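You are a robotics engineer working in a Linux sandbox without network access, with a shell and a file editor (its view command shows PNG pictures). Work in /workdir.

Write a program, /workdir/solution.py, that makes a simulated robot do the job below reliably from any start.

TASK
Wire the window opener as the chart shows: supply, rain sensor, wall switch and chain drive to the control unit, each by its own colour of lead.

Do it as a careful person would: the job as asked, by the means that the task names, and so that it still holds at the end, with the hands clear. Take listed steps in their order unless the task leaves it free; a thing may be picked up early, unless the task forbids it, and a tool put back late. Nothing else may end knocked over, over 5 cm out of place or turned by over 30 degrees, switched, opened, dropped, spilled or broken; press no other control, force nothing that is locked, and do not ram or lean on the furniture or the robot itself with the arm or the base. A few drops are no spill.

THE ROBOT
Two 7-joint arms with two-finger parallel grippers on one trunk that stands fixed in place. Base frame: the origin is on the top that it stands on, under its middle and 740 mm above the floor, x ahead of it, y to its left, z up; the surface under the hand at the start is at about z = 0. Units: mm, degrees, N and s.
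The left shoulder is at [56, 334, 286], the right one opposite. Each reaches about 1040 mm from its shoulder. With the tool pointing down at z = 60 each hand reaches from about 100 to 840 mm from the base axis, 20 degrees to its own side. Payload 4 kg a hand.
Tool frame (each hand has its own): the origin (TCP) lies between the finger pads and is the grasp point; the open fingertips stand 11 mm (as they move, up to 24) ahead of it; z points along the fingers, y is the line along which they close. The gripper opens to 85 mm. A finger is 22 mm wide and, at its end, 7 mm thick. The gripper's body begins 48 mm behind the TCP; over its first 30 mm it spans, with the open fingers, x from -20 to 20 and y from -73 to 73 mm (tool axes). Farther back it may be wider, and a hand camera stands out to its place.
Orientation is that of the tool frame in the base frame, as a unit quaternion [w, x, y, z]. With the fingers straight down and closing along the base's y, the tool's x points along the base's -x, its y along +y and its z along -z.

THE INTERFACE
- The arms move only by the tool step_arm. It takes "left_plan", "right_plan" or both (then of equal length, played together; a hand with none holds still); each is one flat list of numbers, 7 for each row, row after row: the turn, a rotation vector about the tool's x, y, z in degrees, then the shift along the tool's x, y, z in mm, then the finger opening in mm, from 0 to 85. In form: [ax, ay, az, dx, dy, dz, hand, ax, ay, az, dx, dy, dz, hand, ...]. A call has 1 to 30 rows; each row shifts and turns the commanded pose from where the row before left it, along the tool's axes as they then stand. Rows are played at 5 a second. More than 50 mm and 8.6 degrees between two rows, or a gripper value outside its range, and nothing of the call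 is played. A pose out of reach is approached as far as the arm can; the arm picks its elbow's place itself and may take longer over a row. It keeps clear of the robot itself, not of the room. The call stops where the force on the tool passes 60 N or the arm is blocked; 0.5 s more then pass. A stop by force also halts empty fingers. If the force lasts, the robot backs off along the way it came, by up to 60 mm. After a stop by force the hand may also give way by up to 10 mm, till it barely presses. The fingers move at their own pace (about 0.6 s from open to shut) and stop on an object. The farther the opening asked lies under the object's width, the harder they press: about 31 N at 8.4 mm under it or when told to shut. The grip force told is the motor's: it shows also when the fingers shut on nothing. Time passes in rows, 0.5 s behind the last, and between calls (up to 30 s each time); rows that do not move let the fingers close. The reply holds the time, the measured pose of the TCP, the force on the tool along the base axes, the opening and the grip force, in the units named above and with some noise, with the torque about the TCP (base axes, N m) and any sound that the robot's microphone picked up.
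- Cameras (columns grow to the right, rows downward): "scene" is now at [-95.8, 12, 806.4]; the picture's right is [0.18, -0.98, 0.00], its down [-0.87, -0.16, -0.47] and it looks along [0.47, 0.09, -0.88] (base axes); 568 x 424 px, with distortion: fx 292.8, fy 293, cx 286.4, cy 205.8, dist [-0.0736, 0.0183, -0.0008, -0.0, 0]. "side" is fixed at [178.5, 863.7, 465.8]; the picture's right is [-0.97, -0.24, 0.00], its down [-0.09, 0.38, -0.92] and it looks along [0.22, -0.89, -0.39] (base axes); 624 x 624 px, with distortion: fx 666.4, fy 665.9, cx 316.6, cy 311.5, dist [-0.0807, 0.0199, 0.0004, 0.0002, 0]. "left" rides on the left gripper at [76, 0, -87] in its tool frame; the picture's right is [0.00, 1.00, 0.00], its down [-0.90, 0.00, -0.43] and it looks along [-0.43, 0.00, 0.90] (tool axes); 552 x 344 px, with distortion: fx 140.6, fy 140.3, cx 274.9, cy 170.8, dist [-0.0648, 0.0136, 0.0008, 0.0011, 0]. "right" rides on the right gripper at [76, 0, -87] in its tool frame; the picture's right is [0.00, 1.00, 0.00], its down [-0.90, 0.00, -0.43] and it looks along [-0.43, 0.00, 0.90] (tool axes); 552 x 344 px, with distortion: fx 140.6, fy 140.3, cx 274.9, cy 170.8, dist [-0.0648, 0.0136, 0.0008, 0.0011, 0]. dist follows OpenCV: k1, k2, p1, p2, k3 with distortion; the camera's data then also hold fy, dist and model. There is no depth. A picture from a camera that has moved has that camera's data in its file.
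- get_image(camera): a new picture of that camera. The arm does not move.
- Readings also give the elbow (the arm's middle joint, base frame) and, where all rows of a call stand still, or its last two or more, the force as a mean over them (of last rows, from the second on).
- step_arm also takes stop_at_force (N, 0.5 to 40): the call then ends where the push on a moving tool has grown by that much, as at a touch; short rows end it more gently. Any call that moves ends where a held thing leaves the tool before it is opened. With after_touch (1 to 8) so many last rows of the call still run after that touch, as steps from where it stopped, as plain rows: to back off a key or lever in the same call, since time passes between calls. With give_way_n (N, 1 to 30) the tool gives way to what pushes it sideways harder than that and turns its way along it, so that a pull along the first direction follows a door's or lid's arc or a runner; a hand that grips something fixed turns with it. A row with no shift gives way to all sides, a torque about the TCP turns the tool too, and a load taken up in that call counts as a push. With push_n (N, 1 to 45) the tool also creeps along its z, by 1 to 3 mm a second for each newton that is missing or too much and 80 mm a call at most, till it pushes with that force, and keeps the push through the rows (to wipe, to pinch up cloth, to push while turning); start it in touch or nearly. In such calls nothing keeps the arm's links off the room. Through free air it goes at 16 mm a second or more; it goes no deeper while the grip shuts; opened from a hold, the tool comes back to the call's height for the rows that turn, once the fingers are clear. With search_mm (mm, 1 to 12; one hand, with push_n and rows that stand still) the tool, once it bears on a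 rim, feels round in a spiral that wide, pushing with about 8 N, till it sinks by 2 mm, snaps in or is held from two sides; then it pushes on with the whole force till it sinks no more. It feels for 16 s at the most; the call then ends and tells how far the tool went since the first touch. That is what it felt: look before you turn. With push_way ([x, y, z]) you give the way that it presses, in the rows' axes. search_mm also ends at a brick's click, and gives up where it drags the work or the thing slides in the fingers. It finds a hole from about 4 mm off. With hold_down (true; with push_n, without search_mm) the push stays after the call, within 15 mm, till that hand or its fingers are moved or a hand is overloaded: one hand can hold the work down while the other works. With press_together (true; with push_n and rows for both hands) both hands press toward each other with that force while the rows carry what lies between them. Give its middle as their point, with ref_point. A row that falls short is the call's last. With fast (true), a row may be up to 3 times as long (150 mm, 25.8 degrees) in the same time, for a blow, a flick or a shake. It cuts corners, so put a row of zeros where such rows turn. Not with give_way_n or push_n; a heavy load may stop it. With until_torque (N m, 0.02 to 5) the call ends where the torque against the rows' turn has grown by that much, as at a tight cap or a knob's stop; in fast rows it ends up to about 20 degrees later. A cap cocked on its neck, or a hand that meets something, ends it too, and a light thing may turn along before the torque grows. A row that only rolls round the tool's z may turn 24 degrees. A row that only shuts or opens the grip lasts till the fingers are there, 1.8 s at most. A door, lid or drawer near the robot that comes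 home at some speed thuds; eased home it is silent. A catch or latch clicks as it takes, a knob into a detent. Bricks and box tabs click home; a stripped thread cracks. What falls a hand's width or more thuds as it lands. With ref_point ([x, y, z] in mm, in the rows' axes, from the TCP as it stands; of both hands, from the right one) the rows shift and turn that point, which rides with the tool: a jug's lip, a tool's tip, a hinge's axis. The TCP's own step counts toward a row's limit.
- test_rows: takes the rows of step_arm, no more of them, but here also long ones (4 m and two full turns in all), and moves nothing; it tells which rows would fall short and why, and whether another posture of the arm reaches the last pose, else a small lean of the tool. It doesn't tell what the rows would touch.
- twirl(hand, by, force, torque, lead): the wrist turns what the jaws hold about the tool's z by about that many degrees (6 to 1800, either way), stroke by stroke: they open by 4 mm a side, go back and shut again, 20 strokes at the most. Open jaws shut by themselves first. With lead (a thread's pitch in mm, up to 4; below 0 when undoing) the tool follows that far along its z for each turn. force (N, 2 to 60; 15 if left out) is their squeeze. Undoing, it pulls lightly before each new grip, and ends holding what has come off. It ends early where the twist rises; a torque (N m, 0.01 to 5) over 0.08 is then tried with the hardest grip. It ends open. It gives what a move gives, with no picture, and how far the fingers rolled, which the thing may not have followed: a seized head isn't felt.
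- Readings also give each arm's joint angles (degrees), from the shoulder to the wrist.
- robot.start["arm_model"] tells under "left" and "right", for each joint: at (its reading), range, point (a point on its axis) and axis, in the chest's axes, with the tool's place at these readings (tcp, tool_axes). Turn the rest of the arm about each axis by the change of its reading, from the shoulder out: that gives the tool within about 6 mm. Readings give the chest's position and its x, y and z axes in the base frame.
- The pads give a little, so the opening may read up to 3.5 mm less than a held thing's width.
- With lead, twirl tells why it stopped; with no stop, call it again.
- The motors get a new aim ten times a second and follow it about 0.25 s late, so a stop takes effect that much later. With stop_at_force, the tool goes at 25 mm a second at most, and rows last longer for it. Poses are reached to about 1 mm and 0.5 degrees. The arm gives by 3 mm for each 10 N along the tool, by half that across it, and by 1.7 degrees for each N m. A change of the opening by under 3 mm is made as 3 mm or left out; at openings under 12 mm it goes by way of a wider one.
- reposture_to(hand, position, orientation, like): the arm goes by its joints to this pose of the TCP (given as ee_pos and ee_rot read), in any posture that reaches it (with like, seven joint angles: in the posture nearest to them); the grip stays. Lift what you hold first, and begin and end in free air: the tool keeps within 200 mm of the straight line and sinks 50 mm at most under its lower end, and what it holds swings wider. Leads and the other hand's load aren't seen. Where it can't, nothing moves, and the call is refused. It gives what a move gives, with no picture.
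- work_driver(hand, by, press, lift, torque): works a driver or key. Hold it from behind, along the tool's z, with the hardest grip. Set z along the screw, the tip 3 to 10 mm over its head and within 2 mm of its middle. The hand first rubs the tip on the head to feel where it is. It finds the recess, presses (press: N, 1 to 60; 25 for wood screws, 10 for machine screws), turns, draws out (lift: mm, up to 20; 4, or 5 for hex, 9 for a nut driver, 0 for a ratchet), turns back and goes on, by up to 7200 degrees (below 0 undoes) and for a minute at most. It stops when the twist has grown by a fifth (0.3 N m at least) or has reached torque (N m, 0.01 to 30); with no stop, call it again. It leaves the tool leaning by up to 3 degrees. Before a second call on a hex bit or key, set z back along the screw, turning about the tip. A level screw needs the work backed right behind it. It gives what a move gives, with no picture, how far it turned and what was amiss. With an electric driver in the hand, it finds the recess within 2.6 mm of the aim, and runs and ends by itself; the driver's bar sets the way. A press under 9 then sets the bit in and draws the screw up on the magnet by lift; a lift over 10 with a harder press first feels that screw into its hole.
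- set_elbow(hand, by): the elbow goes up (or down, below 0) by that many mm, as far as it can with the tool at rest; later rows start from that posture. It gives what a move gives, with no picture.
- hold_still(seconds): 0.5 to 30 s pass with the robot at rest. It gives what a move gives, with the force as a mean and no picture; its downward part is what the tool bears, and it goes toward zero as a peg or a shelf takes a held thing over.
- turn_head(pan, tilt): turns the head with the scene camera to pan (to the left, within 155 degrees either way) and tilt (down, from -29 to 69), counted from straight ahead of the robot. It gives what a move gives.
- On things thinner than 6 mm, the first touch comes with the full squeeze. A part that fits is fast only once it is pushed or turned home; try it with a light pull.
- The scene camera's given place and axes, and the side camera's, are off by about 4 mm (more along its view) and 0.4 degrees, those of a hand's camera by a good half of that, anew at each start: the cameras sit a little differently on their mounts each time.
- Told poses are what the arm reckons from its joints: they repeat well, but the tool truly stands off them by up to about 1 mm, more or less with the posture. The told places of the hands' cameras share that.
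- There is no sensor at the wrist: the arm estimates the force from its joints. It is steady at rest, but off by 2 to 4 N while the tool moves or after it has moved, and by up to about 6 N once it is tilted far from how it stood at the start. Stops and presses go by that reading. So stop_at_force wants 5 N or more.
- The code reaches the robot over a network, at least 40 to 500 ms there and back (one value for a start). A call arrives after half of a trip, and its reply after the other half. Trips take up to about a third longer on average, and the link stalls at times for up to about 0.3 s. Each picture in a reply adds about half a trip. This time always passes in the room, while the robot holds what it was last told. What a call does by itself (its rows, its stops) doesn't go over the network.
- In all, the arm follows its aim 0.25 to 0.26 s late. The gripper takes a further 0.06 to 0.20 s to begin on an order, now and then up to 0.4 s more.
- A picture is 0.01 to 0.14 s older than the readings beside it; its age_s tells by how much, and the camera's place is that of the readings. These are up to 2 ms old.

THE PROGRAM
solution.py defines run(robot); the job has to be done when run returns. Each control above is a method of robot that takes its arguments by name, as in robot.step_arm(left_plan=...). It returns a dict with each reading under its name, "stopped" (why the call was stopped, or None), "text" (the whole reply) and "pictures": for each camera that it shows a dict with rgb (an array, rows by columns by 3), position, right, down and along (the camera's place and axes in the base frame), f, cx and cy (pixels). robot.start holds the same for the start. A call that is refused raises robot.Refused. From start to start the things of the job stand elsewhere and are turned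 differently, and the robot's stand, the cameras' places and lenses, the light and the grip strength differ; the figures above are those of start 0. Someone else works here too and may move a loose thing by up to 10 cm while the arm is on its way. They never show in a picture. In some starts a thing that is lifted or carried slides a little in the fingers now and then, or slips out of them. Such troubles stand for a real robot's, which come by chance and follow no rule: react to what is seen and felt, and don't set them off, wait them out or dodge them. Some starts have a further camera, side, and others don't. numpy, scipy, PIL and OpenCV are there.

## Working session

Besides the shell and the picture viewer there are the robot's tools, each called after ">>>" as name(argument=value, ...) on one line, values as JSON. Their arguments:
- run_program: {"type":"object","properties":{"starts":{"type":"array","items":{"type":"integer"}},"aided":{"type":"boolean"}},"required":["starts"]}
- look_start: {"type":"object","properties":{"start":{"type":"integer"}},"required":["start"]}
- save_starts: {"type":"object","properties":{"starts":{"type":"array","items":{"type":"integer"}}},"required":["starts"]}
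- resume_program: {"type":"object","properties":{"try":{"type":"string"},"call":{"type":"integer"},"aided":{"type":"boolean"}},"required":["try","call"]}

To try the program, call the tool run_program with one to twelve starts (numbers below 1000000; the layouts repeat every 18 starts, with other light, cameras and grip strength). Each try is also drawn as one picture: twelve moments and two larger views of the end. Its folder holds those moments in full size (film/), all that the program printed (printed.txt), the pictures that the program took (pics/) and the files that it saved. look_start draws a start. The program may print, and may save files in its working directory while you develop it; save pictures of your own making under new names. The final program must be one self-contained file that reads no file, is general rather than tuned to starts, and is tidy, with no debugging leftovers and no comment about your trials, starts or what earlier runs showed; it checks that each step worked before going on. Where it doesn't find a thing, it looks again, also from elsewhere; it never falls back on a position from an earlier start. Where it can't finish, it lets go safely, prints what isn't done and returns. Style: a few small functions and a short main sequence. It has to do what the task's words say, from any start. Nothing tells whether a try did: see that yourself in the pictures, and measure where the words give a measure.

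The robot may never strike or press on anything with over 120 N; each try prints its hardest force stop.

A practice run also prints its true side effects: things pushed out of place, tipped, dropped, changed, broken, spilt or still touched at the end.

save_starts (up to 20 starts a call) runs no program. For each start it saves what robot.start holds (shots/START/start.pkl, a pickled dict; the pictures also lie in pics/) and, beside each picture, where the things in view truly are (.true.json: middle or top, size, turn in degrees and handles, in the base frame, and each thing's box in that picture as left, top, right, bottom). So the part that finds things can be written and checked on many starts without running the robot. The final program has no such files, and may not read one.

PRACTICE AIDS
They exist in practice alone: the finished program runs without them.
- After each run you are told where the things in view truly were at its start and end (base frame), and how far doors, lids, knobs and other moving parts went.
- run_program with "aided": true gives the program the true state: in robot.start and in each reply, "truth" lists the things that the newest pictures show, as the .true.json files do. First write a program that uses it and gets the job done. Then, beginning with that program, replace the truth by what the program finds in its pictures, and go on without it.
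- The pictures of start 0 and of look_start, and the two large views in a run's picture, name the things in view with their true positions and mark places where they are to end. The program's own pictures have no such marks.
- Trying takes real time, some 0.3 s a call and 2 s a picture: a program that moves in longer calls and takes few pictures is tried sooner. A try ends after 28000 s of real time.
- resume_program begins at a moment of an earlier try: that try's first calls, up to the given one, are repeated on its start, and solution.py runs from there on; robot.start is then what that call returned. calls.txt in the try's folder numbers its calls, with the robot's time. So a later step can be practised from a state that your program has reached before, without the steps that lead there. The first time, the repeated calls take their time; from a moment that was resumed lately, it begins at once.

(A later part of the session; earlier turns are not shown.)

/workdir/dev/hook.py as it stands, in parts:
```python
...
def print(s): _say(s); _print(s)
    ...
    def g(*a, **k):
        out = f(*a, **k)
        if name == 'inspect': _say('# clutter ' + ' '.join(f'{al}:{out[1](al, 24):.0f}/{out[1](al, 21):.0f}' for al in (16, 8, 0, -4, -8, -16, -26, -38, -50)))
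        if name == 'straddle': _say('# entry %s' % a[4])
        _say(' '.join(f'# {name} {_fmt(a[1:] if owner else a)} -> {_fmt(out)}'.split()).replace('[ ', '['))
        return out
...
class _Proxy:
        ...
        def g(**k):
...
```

```bash
cd /workdir/dev; python3 sm.py '020_start7' | cut -c1-260; python3 sm.py '020_start32' | cut -c1-260; python3 sm.py '020_start27' | cut -c1-260
```

```text
== 020_start7
     ([439.9 14.5 -0.1],[0.8 -3. 3. 0. 0.1 -0.2],16)
     ([439.8 15.4 -0. ],[-2.6 1.2 0. -0.1 0. 0.1],14)
  53 supply r [-219  100  -79] -4,180,r0,t-12,o24 in[-3  0 20] mv1 g14.7/14.7 F20 q1.33 snap press
  79 POWER  r [-266   90  -88] -4,180,r0,t-12,o24 in[-4 -1 20] mv2 g14.7/14.7 F18 q1.32 snap press
 106 RAIN   l [ -84  107 -114] -4,0,r0,t12,o24 in[ 5  0 21] mv1 g14.7/14.7 F14 q1.26 snap press
 132 rain s r [-134  115  -71] -8,0,r0,t12,o24 in[10  0 21] mv1 g14.7/14.7 F17 q1.25 sweep-12 snap press
 159 SWITCH r [ -52 -103  114] -4,0,r-8,t12,o24 in[ 6 -1 23] mv2 g15.6/15.2 F19 q1.26 snap press
 187 wall s r [-94 -25  67] -4,0,r0,t12,o24 in[ 5  1 20] mv3 g16.5/16.7 F14 q1.25 ! in row 2 (right): the held thing left the tool snap press
 212 chain  r [-129   32   64] -4,0,r0,t12,o24 in[ 4  0 20] mv1 g15.2/14.7 F18 q1.21 snap press
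 238  q1.14 q1.03 q1.03 <black lead: the hand cannot get at the plug>
 250  q1.14 q1.02 q1.02 <black lead: the hand cannot get at the plug>
 263  q1.16 q1.04 q1.04 <black lead: the hand cannot get at the plug>
 275  q1.13 q1.02 q1.02 <black lead: the hand cannot get at the plug>
 288  q1.16 q1.01 q1.01 <black lead: the hand cannot get at the plug>
 300  q1.16 q1.03 q1.03 <black lead: the hand cannot get at the plug>
 313  q1.13 q1.02 q1.02 <black lead: the hand cannot get at the plug>
 325  q1.14 q1.02 q1.02 <black lead: the hand cannot get at the plug>
 338  q1.13 q1.04 q1.04 <black lead: the hand cannot get at the plug>
 350  q1.14 q1.03 q1.03 <black lead: the hand cannot get at the plug>
 363  q1.15 q1.02 q1.02 <black lead: the hand cannot get at the plug>
 375  q1.16 q1.02 q1.02 <black lead: the hand cannot get at the plug>
 388  <black lead: no loose plug is within reach>
 389  g0.0/0.0 F2 SCAN <black lead: no loose plug was found> press
 454  q1.17 q1.01 q1.01 <black lead: the hand cannot get at the plug>
 467  q1.14 q1.01 q1.01 <black lead: the hand cannot get at the plug>
 479  q1.14 q1.01 q1.01 <black lead: the hand cannot get at the plug>
 492  <black lead: no loose plug is within reach>
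 493  <not done: the black lead is not plugged into MOTOR>
== 020_start32
     ([440.3 15.6 0. ],[-0.6 1.6 -3.9 -0.1 -0.1 -0.1],18)
     ([439. 14.5 -0.1],[-0.3 1.2 4.3 -0.1 0. 0.1],13)
  53 supply r [-159  161  -77] -4,0,r0,t12,o24 in[ 2 -1 21] mv2 g14.8/14.8 F16 q1.31 snap press
  82 POWER  r [-206  150  -78] -4,180,r0,t-12,o24 in[-2  0 19] mv1 g14.8/14.8 F11 q1.32 snap press
 104 RAIN   r [-38 170 -77] -8,0,r8,t22,o21 in[ 9  0 28] mv1 g15.1/15.1 F10 q1.27 snap press
 127 rain s r [-67  34 -20] -4,0,r0,t12,o24 in[ 6 -1 20] mv34 g15.1/3.2 F35 q1.16 q1.23 press press lay <blue lead: the plug did not snap in>
 175 rain s l [-22 167   2] -4,0,r0,t12,o24 in[11  0 -2] mv20 g15.5/14.4 F34 q1.27 sweep-36 search press press lay <blue lead: the plug did not snap in>
 219 rain s l [-104  134    0] -8,0,r0,t12,o21 in[ 7  3 28] mv6 g16.6/14.8 F19 q1.19 q1.22 snap press
 253 SWITCH l [ -33 -168   79] -8,0,r-16,t12,o24 in[ 9 -1 26] mv1 g15.5/15.1 F15 q1.28 snap press
 279 wall s r [-61 -18  37] -8,0,r0,t12,o24 in[15  0 22] mv12 g15.1/14.8 F35 q1.17 q1.27 sweep-20 search press press lay <yellow lead: the plug did not snap in>
 342 wall s r [ -89 -271  -52] -4,0,r0,t12,o24 in[ 6 -1 25] mv5 g15.1/14.8 F16 q1.30 snap press
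 369 chain  r [-168  -39   79] -4,0,r0,t12,o24 in[ 4  0 21] mv1 g15.1/14.8 F8 q1.22 q1.22 sweep-20 snap press
 400 MOTOR  l [-216  -66   76] -4,0,r0,t12,o24 in[ 3  0 19] mv1 g14.8/14.8 F12 q1.26 snap press
 422  
== 020_start27
     ([439.5 14.5 -0.1],[0.2 -1.4 2.7 0.1 -0.1 0.2],14)
     ([439.3 16.2 0.1],[2.6 -2.3 -3.5 -0. 0.2 0.1],16)
  53 supply l [-187  -19 -118] -4,0,r0,t12,o24 in[ 3  0 21] mv1 g14.8/14.8 F19 q1.24 snap press
  79 POWER  l [-228    2 -122] -4,0,r0,t12,o24 in[ 3  0 21] mv1 g15.1/14.8 F18 q1.21 snap press
 104 rain s l [-89  48 -81] -4,0,r0,t12,o24 in[ 5  0 20] mv1 g14.8/14.8 F22 q1.27 snap press
 132 RAIN   l [-43  63 -82] 16,0,r20,t0,o24 in[-15   0  25] mv3 g15.6/15.1 F7 q1.26 <blue lead: the plug did not come up with the hand>
 146 RAIN   l [-47  71 -84] -26,0,r0,t12,o24 in[26  0 24] mv13 g14.8/14.8 F6 q1.29 lay
 162 RAIN   l [-101   43 -101] -4,0,r0,t12,o24 in[ 5  0 17] mv1 g14.8/14.8 F30 q1.27 search ! in row 5 (left): the arm was blocked press lay <blue lead: the plug did not snap in>
 195 RAIN   l [-114    4  -63] -4,0,r0,t12,o24 in[ 5 -1 24] mv3 g16.3/14.8 F13 q1.28 snap press
 221 SWITCH r [ -58 -113   74] -4,0,r0,t12,o24 in[ 4  0 20] mv1 g15.1/14.8 F13 q1.27 snap press
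 246 wall s r [-119   -3   69] -4,0,r0,t12,o24 in[ 5 -1 20] mv2 g15.1/14.8 F11 q1.29 snap press
 269 chain  l [-158 -166   64] -4,0,r0,t12,o24 in[ 5  1 20] mv1 g14.8/14.8 F22 q1.23 q1.24 q1.01 sweep12 snap press
 302 MOTOR  l [-201 -146   62] -4,0,r0,t12,o24 in[ 4  0 20] mv1 g15.1/14.8 F16 q1.23 snap press
 328  
```

View /workdir/runs/020_start7/film.png

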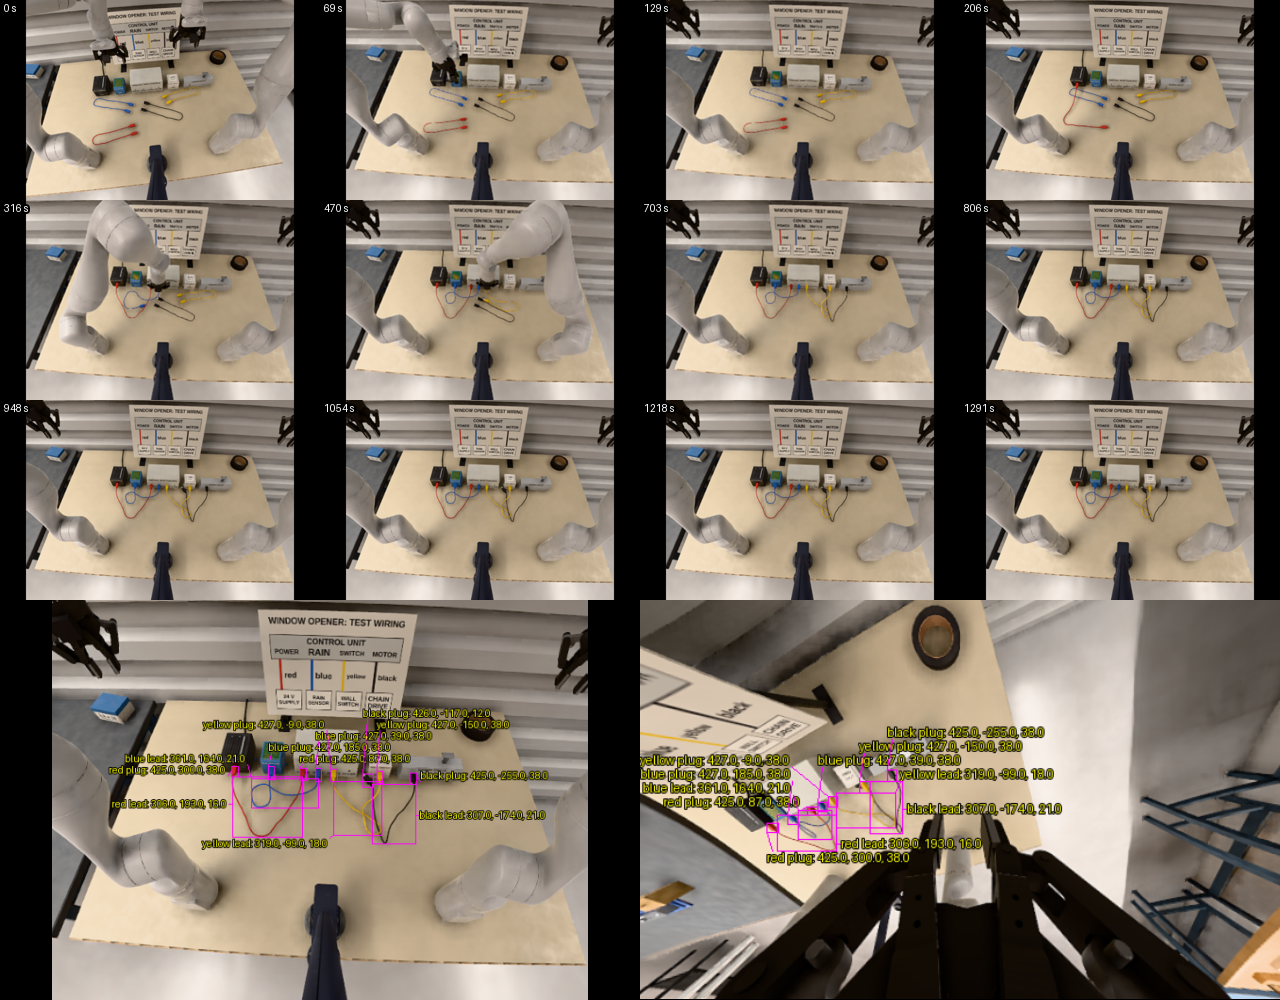

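```bash
cd /workdir/dev; grep -n "" ../runs/020_start7/log.txt | awk -F: '$1>0' | sed -n '/^[0-9]*:21[0-9] t/,/^[0-9]*:252 t/p' | cut -c1-220; ls ../runs/020_start7/pics | sed -n 1,200p | tr '\n' ' '
```

```text
313:210 t554 step_ r n25 [380.8 -148.4 249. -0.6 -0.3 12.7] F[0 -1 0] g23.5 stop_at_force
314:211 t557 step_ r n10 [412.6 -478.2 428.6 -21.8 0.3 -0.3] F[-1 -2 1] g29.7 j[9 11 42 74 -8 98 10]
315:212 t0 get_i scene red[425, 87, 38] red[425, 300, 38] blu[427, 185, 38] blu[427, 39, 38] yel[427, -150, 38] yel[427, -9, 38] bla[310, 47, 8] bla[433, -103, 11]
316:# plugs (red) -> ()
317:# plugs (blue) -> ()
318:# plugs (yellow) -> ()
319:# plugs (black) -> ([-128. 29.7 64.3] q1.29,[-8.6 -117. 67.6] q0.83)
320:# open_sockets () -> (chain drive,MOTOR)
321:# plan ((left,right),[-128. 29.7 64.3],chain drive) -> (right,G(-4,0,r0,t12,o24,d19.7),G(-4,0,r0,t12,o24,d19.7))
322:# plan ((left,right),[-8.6 -117. 67.6],chain drive) -> None
323:213 t564 step_ r n15 [298.8 12.8 133.3 64.2 -0.1 11.8] F[0 0 1] g29.7
324:214 t566 step_ r n1 [297.6 13.7 133.5 64.2 -0.2 11.8] F[0 0 1] g29.7
325:215 t0 get_i right
326:# plugs (black) -> ([-128.9 31.6 63.8] q1.21,[-9.1 -114.5 75. ] q0.89)
327:# plugs (black,[-128. 29.7 64.3],(60,60)) -> ([-128.9 31.6 63.8] q1.21)
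328:# clutter 16:0/0 8:0/0 0:0/0 -4:0/0 -8:0/0 -16:0/0 -26:0/0 -38:0/0 -50:0/0
329:# inspect (right,G(-4,0,r0,t12,o24,d19.7),[-128. 29.7 64.3],black) -> ([-128.9 31.6 63.8],.)
330:# plan ((right),[-128.9 31.6 63.8],chain drive,.) -> (right,G(-4,0,r0,t12,o24,d19.7),G(-4,0,r0,t12,o24,d19.7))
331:216 t569 step_ r n1 [307.9 39.8 119.9 63.6 0.1 12.2] F[0 -1 -1] g23.5
332:217 t570 step_ r n1 [307.8 39.8 120.1 63.7 0.1 12.2] F[0 -1 -1] g23.5
333:218 t572 step_ r n4 [307.1 39. 66.6 63.7 -0.1 11.7] F[-1 -1 2] g23.5
334:219 t573 step_ r n1 [307.2 39.2 67. 63.7 -0.1 11.7] F[-1 -2 1] g23.5
335:220 t578 step_ r n21 [307.2 39.6 26.4 63.6 0.1 12.1] F[-1 -1 0] g23.5 stop_at_force
336:# entry -4
337:# straddle (right,G(-4,0,r0,t12,o24,d19.7),[-128.9 31.6 63.8],-4) -> None
338:221 t580 step_ r n2 [306.8 39.4 26.7 63.6 0.2 12.1] F[-2 0 1] g15.2 in[4.1 -0.5 20. ]
339:222 t583 step_ r n7 [307.5 39.9 81.9 63.7 0.1 12.2] F[-1 0 1] g15.2 in[3.7 0. 20.1] stop_at_force
340:# pick (right,G(-4,0,r0,t12,o24,d19.7),[-128.9 31.6 63.8],.) -> G(-4,0,r0,t12,o24,d19.6)
341:223 t596 step_ r n26 [381.7 -254.5 82.9 -0. -0.3 12. ] F[0 2 0] g14.7 in[4.2 0.4 20.2] stop_at_force
342:224 t598 step_ r n3 [382.4 -254.3 57.3 -0.1 0.1 11.9] F[0 0 1] g14.7 in[3.4 -0.3 20.5]
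343:225 t600 step_ r n3 [403.2 -254.8 57. -0.2 0.1 11.9] F[-1 0 2] g14.7 in[3.7 0.2 20.2]
344:226 t601 step_ r n1 [402.9 -254.8 57.1 -0.2 0.1 11.9] F[-1 0 2] g14.7 in[4. 0.2 20.4]
345:227 t605 step_ r n18 [411.6 -255.1 57.1 -0.1 0.1 11.7] F[-2 0 0] g14.7 in[4.3 -0.1 20.4] stop_at_force stopped in row 16 (right): force
346:228 t607 step_ r n5 [411.6 -255.1 57. -0.1 0.1 11.8] F[-8 -1 3] g14.7 in[4.3 -0.1 20.3]
347:229 t609 step_ r n5 [411.9 -255. 57. -0. -0.5 11.8] F[-14 -1 6] g14.7 in[4. -0.2 20.3]
348:230 t611 step_ r n5 [413. -255.2 57.3 0.3 -0. 11.3] F[-17 -1 6] g14.7 in[4.1 -0.2 20.5]
349:231 t613 step_ r n5 [416.7 -255.2 57.2 -0.1 0.1 11.9] F[-17 0 3] g14.7 in[4.1 -0.2 20.5] heard: snap
350:232 t615 step_ r n3 [416.5 -255.1 56.9 -0.2 0.1 12.4] F[-5 -1 -2] g14.7 in[4.2 -0.1 20.3]
351:# press (right,[417.6 -254.6 57.2 -0. 0. 12. ],[-0.4 0. 1.2]) -> 16.69920625813803
352:# insert (right,G(-4,0,r0,t12,o24,d19.6),chain drive) -> None
353:233 t617 step_ r n2 [416.5 -255.1 56.9 -0.2 0.1 12.4] F[-1 -1 1] g24.0
354:234 t619 step_ r n6 [382.6 -254.6 58.7 -0.2 0.3 13.4] F[0 -1 2] g24.0 stop_at_force
355:235 t628 step_ r n24 [384. -255.9 251.1 -0.2 0.1 13.4] F[-1 0 0] g24.0 stop_at_force
356:236 t630 step_ r n8 [411. -477.6 430.1 -22. 0.2 -0.2] F[1 -1 2] g29.9 j[19 12 56 75 -10 98 13]
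357:237 t634 repos r n0 [411.4 -477.4 430.3 -22.1 0.1 0.1] F[0 -1 1] g29.9 j[-21 9 3 74 0 97 1]
358:238 t0 get_i scene red[425, 87, 38] red[425, 300, 38] blu[427, 185, 38] blu[427, 39, 38] yel[427, -150, 38] yel[427, -9, 38] bla[425, -255, 38] bla[426, -117, 12]
359:# plugs (red) -> ()
360:# plugs (blue) -> ()
361:# plugs (yellow) -> ()
362:# plugs (black) -> ([-24. -145.8 -120. ] q0.81)
363:# open_sockets () -> (MOTOR)
364:# plan ((left,right),[-24. -145.8 -120. ],MOTOR) -> (left,G(-16,0,r28,t0,o21,d25.9),None)
365:239 t642 step_ l n21 [431.8 -101.7 134.8 -120.1 -0.1 -0.1] F[0 -1 -2] g29.9
366:240 t643 step_ l n1 [431.6 -101. 134.8 -120.1 -0.1 -0.1] F[0 -1 -1] g29.9
367:241 t0 get_i left
368:# plugs (black) -> ([-12.3 -131.9 39.4] q1.14,[-230.2 -177.5 155. ] q0.72)
369:# plugs (black,[-24. -145.8 -120. ],(60,60)) -> ([-12.3 -131.9 39.4] q1.14)
370:242 t649 step_ l n18 [345.6 -6. 149.1 -0.2 -0.3 0.1] F[1 0 -2] g29.9
371:243 t650 step_ l n1 [345.7 -6.1 149.2 -0.5 -0.2 0. ] F[1 0 -2] g29.9
372:244 t0 get_i left
373:# plugs (black,[-24. -145.8 -120. ],(60,60)) -> ([-19.6 -140.6 -131.9] q1.03)
374:245 t653 step_ l n7 [346.8 -256. 149.7 -0. 0.1 0. ] F[-1 -1 -2] g29.9
375:246 t654 step_ l n1 [346.8 -256. 149.6 0.5 0.1 0. ] F[-1 -1 -1] g29.9
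376:247 t0 get_i left
377:# plugs (black,[-24. -145.8 -120. ],(60,60)) -> ([-19.6 -140.6 -131.9] q1.03)
378:# clutter 16:17/17 8:17/17 0:15/15 -4:15/14 -8:7/7 -16:0/0 -26:0/0 -38:0/0 -50:0/0
379:# inspect (left,G(-16,0,r28,t0,o21,d25.9),[-24. -145.8 -120. ],black) -> ([-19.6 -140.6 -131.9],.)
380:# plan ((left),[-19.6 -140.6 -131.9],MOTOR,.) -> None
381:248 t661 step_ l n13 [347.3 -255.8 249.7 0.5 0.1 0. ] F[-1 0 -1] g29.9 stop_at_force
382:249 t666 step_ l n19 [414.7 479.2 428.7 21.7 -0.5 -0.1] F[0 1 -2] g29.9 j[-2 10 27 74 -5 97 7]
383:black lead: the hand cannot get at the plug
384:250 t0 get_i scene red[425, 87, 38] red[425, 300, 38] blu[427, 185, 38] blu[427, 39, 38] yel[427, -150, 38] yel[427, -9, 38] bla[425, -255, 38] bla[426, -117, 12]
385:# plugs (red) -> ()
386:# plugs (blue) -> ()
387:# plugs (yellow) -> ()
388:# plugs (black) -> ([-24.5 -145.2 -121.9] q0.82)
389:# open_sockets () -> (MOTOR)
390:# plan ((left,right),[-24.5 -145.2 -121.9],MOTOR) -> (left,G(-16,0,r28,t0,o21,d25.9),None)
391:251 t674 step_ l n21 [433.9 -100.3 132.1 -121.6 -0.4 0. ] F[-2 0 -2] g29.9
392:252 t676 step_ l n1 [433.9 -100.3 132.2 -121.6 -0.4 0. ] F[-2 0 -2] g29.9
000_left.json 000_left.png 000_right.json 000_right.png 000_scene.json 000_scene.png 000_side.json 000_side.png 010_scene.json 010_scene.png 015_left.json 015_left.png 018_left.json 018_left.png 022_left.json 022_left.png 026_left.json 026_left.png 029_left.json 029_left.png 033_left.json 033_left.png 043_right.json 043_right.png 047_right.json 047_right.png 050_right.json 050_right.png 055_right.json 055_right.png 058_right.json 058_right.png 062_right.json 062_right.png 068_scene.json 068_scene.png 072_right.json 072_right.png 100_scene.json 100_scene.png 103_right.json 103_right.png 132_scene.json 132_scene.png 135_left.json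 135_left.png 161_scene.json 161_scene.png 164_right.json 164_right.png 191_scene.json 191_scene.png 194_right.json 194_right.png 221_scene.json 221_scene.png 224_right.json 224_right.png 248_scene.json 248_scene.png 251_right.json 251_right.png 276_scene.json 276_scene.png 279_left.json 279_left.png 282_left.json 282_left.png 285_left.json 285_left.png 288_scene.json 288_scene.png 291_left.json 291_left.png 294_left.json 294_left.png 297_left.json 297_left.png 302_scene.json 302_scene.png 305_left.json 305_left.png 308_left.json 308_left.png 311_left.json 311_left.png 314_scene.json 314_scene.png 317_left.json 317_left.png 320_left.json 320_left.png 323_left.json 323_left.png 327_scene.json 327_scene.png 330_left.json 330_left.png 333_left.json 333_left.png 336_left.json 336_left.png 339_scene.json 339_scene.png 342_left.json 342_left.png 345_left.json 345_left.png 348_left.json 348_left.png 352_scene.json 352_scene.png 355_left.json 355_left.png 358_left.json 358_left.png 361_left.json 361_left.png 364_scene.json 364_scene.png 367_left.json 367_left.png 370_left.json 370_left.png 373_left.json 373_left.png 377_scene.json 377_scene.png 380_left.json 380_left.png 383_left.json 383_left.png 386_left.json 386_left.png 389_scene.json 389_scene.png 392_left.json 392_left.png 395_left.json 395_left.png 398_left.json 398_left.png 402_scene.json 402_scene.png 405_left.json 405_left.png 408_left.json 408_left.png 411_left.json 411_left.png 414_scene.json 414_scene.png 417_left.json 417_left.png 420_left.json 420_left.png 423_left.json 423_left.png 427_scene.json 427_scene.png 428_scene.json 428_scene.png 431_left.json 431_left.png 434_left.json 434_left.png 437_left.json 437_left.png 440_left.json 440_left.png 443_left.json 443_left.png 446_left.json 446_left.png 449_left.json 449_left.png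 452_left.json 452_left.png 455_left.json 455_left.png 460_right.json 460_right.png 464_right.json 464_right.png 467_right.json 467_right.png 470_right.json 470_right.png 473_right.json 473_right.png 476_right.json 476_right.png 479_right.json 479_right.png 482_right.json 482_right.png 495_scene.json 495_scene.png 498_left.json 498_left.png 
```

```bash
cd /workdir/dev; cat t17.py; cat hp.py; cat sv.py
```

```text
import sys,glob,re,os; sys.path.insert(0,'/workdir/tmp'); sys.path.insert(0,'/workdir/dev')
from lib import *
import main as M
def arr(s): return np.array([float(x) for x in s.split()])
tiles=[]
for spec in sys.argv[1:]:
    d,n,c=spec.split(':'); c=[float(x) for x in c.split(',')]; d='/workdir/runs/'+d
    L=open(d+'/log.txt').read().split('\n'); calls=[l.split()[0] for l in L if re.match(r'\d+ t0 get_i',l)]
    fs=[f for f in sorted(glob.glob(d+'/pics/*.png'),key=lambda f:int(f.split('/')[-1].split('_')[0])) if not os.path.basename(f).startswith('000')]
    f=fs[calls.index(n)]; fits=[re.findall(r'\[([^\]]*)\]',l.split('->')[1]) for l in L if l.startswith('# fit_s')]
    fit=fits[0 if 'left' in f else -1]; row=arr(fit[0]); v=M.View(loadpic(f),arr(fit[1]))
    Q=M.grid(np.arange(c[0]+70,c[0]-70,-.5),np.arange(c[1]+70,c[1]-70,-.5),[7.5])
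    o=M.Overhead(); o.add(v,row,[],[])
    tiles+=[v.sample(v.rgb,M.placed(row,Q).reshape(280,280,3)).astype(np.uint8),np.dstack([np.clip(o.sample(i,Q.reshape(280,280,3)),0,1)*255 for i in (o.things(),o.things(),o.seen['black'])]).astype(np.uint8)]
while len(tiles)%4 and len(tiles)>4: tiles.append(tiles[0]*0)
cv2.imwrite('/workdir/tmp/c.png',np.vstack([np.hstack(tiles[k:k+4]) for k in range(0,len(tiles),4)])[...,::-1])
import cv2,glob,numpy as np,sys
R=[]
for d in sys.argv[1:]:
    d='/workdir/runs/'+d; print(''.join(l[:150].rstrip()+'\n' for l in open(d+'/log.txt') if 'get_i' not in l))
    fs=[f for f in sorted(glob.glob(d+'/pics/*.png')) if 'scene' not in f and '/000' not in f][:4]
    T=[cv2.resize(cv2.imread(f)[80:280,160:390],None,fx=1.5,fy=1.5,interpolation=cv2.INTER_CUBIC) for f in fs]
    R.append(np.hstack(T+[T[0]*0]*(4-len(T))))
cv2.imwrite('/workdir/tmp/c.png',np.vstack(R))
"""sv.py run:i,j,k ...: the scene pictures of runs, rectified in the row's frame"""
import sys,glob; sys.path.insert(0,'/workdir/tmp'); sys.path.insert(0,'/workdir/dev')
from lib import *
import main as M
tiles=[]
for spec in sys.argv[1:]:
    r,sel=spec.split(':'); d=glob.glob('/workdir/runs/'+r)[0]
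    fs=sorted(glob.glob(d+'/pics/*scene.png'),key=lambda f:int(f.split('/')[-1].split('_')[0]))[1:]
    row=M.find_row(M.View(loadpic(fs[0])))
    for i in map(int,sel.split(',')):
        o=M.placed(row,(20,360,7.5))[0]; a=M.placed((0,0,row[2]),(0,-1.5,0))[0]; b=M.placed((0,0,row[2]),(-1.5,0,0))[0]
        t=rect(loadpic(fs[i]),o,a,b,480,220); cv2.putText(t,r+' '+str(i),(5,212),0,.5,(255,0,255),1); tiles.append(t)
while len(tiles)%3: tiles.append(tiles[0]*0)
cv2.imwrite('/workdir/tmp/c.png',np.vstack([np.hstack(tiles[k:k+3]) for k in range(0,len(tiles),3)])[...,::-1])
```

```bash
cd /workdir/dev; python3 - <<'EOF'
import cv2,numpy as np
d='/workdir/runs/020_start7/pics/'
T=[cv2.resize(cv2.imread(d+f)[40:300,130:420],None,fx=1.6,fy=1.6,interpolation=cv2.INTER_CUBIC) for f in ('279_left.png','282_left.png','285_left.png')]
cv2.imwrite('/workdir/tmp/d.png',np.hstack(T))
EOF
python3 sv.py 020_start7:0,4,5,6,7,8
```

```text
(no output)
```

View /workdir/tmp/d.png

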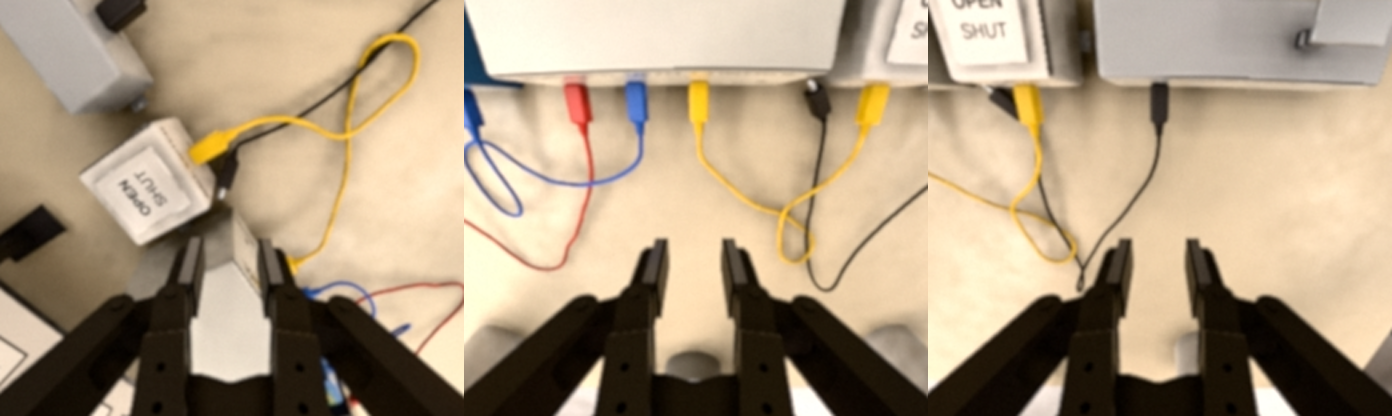

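View /workdir/tmp/c.png

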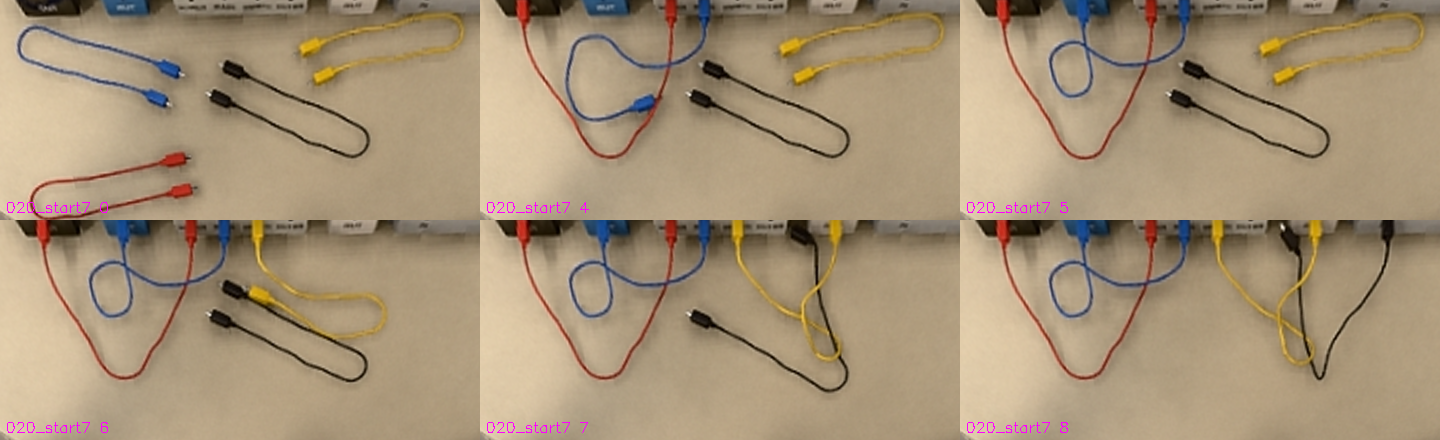

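```bash
cd /workdir/dev; for b in 013 014 020; do python3 sm.py "${b}_*"; done | awk '/^==/{r=$2} / g[0-9]/{print r, $0}' | python3 -c "
import sys,re
from collections import Counter
C=Counter()
for l in sys.stdin:
    m=re.search(r' g([\d.]+)/([\d.]+)',l); a,b=map(float,m.groups())
    C[round(b*2)/2]+=1
    if b>15.7 or a>16: print(l.strip()[:210])
print(sorted(C.items()))
"; sed -n '/^187 t/,/^212 t/p' ../runs/020_start7/log.txt | cut -c1-200
```

```text
013_start0  100 RAIN   r [-32 165 -90] -4,180,r-20,t0,o24 in[-4 -1 24] mv1 g16.3/16.3 F2 lay
013_start14  105 RAIN   l [-38 168 -76] -4,0,r16,t0,o24 in[ 6  0 24] mv1 g16.3/16.3 F1 lay
013_start8  151 SWITCH r [ -29 -180   99] -4,0,r-20,t-12,o24 in[ 6 -1 25] mv1 g16.8/16.8 F4 lay
014_start0  102 RAIN   r [-32 165 -90] -4,180,r-20,t-12,o24 in[-5 -2 27] mv1 g16.7/16.0 F18 q1.35 search snap press
014_start14  187 SWITCH l [ -32 -168   79] -8,0,r-16,t12,o24 in[10 -2 28] mv2 g16.1/15.6 F18 q1.25 snap press
020_start27  195 RAIN   l [-114    4  -63] -4,0,r0,t12,o24 in[ 5 -1 24] mv3 g16.3/14.8 F13 q1.28 snap press
020_start32  219 rain s l [-104  134    0] -8,0,r0,t12,o21 in[ 7  3 28] mv6 g16.6/14.8 F19 q1.19 q1.22 snap press
020_start7  187 wall s r [-94 -25  67] -4,0,r0,t12,o24 in[ 5  1 20] mv3 g16.5/16.7 F14 q1.25 ! in row 2 (right): the held thing left the tool snap press
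[(0.0, 6), (2.0, 1), (2.5, 5), (3.0, 4), (4.0, 1), (14.5, 35), (15.0, 238), (15.5, 15), (16.0, 1), (16.5, 3), (17.0, 1)]
187 t0 get_i scene red[425, 87, 38] red[425, 300, 38] blu[427, 185, 38] blu[427, 39, 38] yel[347, -9, 8] yel[427, -9, 38] bla[310, 47, 8] bla[354, 29, 8]
# plugs (red) -> ()
# plugs (blue) -> ()
# plugs (yellow) -> ([-90.9 -27.6 61.9] q1.16)
# plugs (black) -> ([-127.4 30.6 65.6] q1.27,[-82.6 13.9 58.2] q1.17)
# open_sockets () -> (wall switch,chain drive,MOTOR)
# plan ((left,right),[-90.9 -27.6 61.9],wall switch) -> (right,G(-4,0,r0,t12,o24,d19.7),G(-4,0,r0,t12,o24,d19.7))
188 t497 step_ r n14 [333.8 -41.3 135.8 61.6 -0. 12.2] F[-1 -2 1] g29.9
189 t498 step_ r n1 [334.7 -41.6 136.3 61.5 0. 12.3] F[0 -1 0] g29.9
190 t0 get_i right
# plugs (black) -> ([-128.1 32.1 65.7] q1.03,[-81.5 16.1 55.7] q0.98)
# plugs (yellow,[-90.9 -27.6 61.9],(60,60)) -> ([-94.3 -25.4 66.9] q1.25)
# clutter 16:14/15 8:0/0 0:0/0 -4:0/0 -8:0/0 -16:0/0 -26:6/0 -38:11/3 -50:11/2
# inspect (right,G(-4,0,r0,t12,o24,d19.7),[-90.9 -27.6 61.9],yellow) -> ([-94.3 -25.4 66.9],.)
# plan ((right),[-94.3 -25.4 66.9],wall switch,.) -> (right,G(-4,0,r0,t12,o24,d19.7),G(-4,0,r0,t12,o24,d19.7))
191 t501 step_ r n1 [341.9 -18.1 119.4 66.7 -0.2 12. ] F[-2 -2 2] g24.0
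192 t502 step_ r n1 [341.9 -18.1 119.5 66.7 -0.2 12. ] F[-2 -2 2] g24.0
193 t504 step_ r n4 [342.3 -17.1 66.5 67.2 -0.1 11.9] F[-1 -1 1] g24.0
194 t505 step_ r n1 [342.1 -17.1 67.1 67.2 -0.2 11.9] F[-1 -1 1] g24.0
195 t511 step_ r n21 [342.6 -16.4 26. 66.9 -0. 12.1] F[1 -1 2] g24.0 stop_at_force
# entry -4
# straddle (right,G(-4,0,r0,t12,o24,d19.7),[-94.3 -25.4 66.9],-4) -> None
196 t512 step_ r n2 [342.6 -16.6 26.3 66.9 -0. 12.1] F[1 -1 2] g16.5 in[4.7 1.1 19.7] stopped in row 2 (right): the held thing left the tool
197 t515 step_ r n8 [328.5 -49.6 32.7 66.9 0. 12.3] F[0 0 1] g16.5 in[4.6 1.2 20.1] stop_at_force
198 t518 step_ r n7 [328.4 -49.5 87.9 67. -0. 12.1] F[0 -1 1] g16.5 in[4.5 1.3 20.3] stop_at_force
# pick (right,G(-4,0,r0,t12,o24,d19.7),[-94.3 -25.4 66.9],.) -> G(-4,0,r0,t12,o24,d19.2)
199 t524 step_ r n10 [378.8 -149.1 82.1 -0.2 -0.1 11.8] F[-1 -1 0] g16.1 in[5.1 0.8 20.6] stop_at_force
200 t525 step_ r n3 [378.1 -149.6 56.5 -0.1 -0.1 11.9] F[0 -1 1] g16.1 in[4.9 1.3 19.9]
201 t527 step_ r n3 [398.8 -149.1 57.1 -0.1 0.4 12.2] F[-1 -1 0] g16.7 in[5.2 1. 19.6]
202 t528 step_ r n1 [398.7 -149.5 56.9 -0.1 0.4 12.2] F[-1 -1 0] g16.7 in[5.1 1.6 20.4]
203 t533 step_ r n22 [412. -148.4 55.6 0.5 0.2 11.9] F[2 0 -2] g16.7 in[6.3 1.7 18.3] stop_at_force stopped in row 21 (right): force
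204 t535 step_ r n5 [411.9 -148.2 55.6 0.1 -0.2 11.7] F[-8 2 0] g16.7 in[6.5 1.7 18.3]
205 t537 step_ r n5 [412.9 -148.2 55.4 0. 0.2 11.9] F[-11 2 2] g16.7 in[6.5 1.9 18.1]
206 t539 step_ r n5 [415.8 -148.4 55.3 0.1 -0.4 11.7] F[-14 3 0] g16.7 in[6.7 1.5 18. ] heard: snap
207 t541 step_ r n3 [415.7 -148.1 55.1 -0.2 -0.3 12.3] F[-3 0 -4] g16.7 in[7.4 1.8 19.1]
# press (right,[417.7 -149.6 56.8 -0. 0. 12. ],[-0.3 -0.6 0.9]) -> 13.502235752152819
# insert (right,G(-4,0,r0,t12,o24,d19.2),wall switch) -> None
208 t543 step_ r n2 [415.8 -148. 55.2 -0.2 -0.3 12.2] F[-1 0 1] g23.5
209 t546 step_ r n6 [380.6 -148.1 56.7 -0.6 -0.3 12.7] F[0 -1 0] g23.5 stop_at_force
210 t554 step_ r n25 [380.8 -148.4 249. -0.6 -0.3 12.7] F[0 -1 0] g23.5 stop_at_force
211 t557 step_ r n10 [412.6 -478.2 428.6 -21.8 0.3 -0.3] F[-1 -2 1] g29.7 j[9 11 42 74 -8 98 10]
212 t0 get_i scene red[425, 87, 38] red[425, 300, 38] blu[427, 185, 38] blu[427, 39, 38] yel[427, -150, 38] yel[427, -9, 38] bla[310, 47, 8] bla[433, -103, 11]
```

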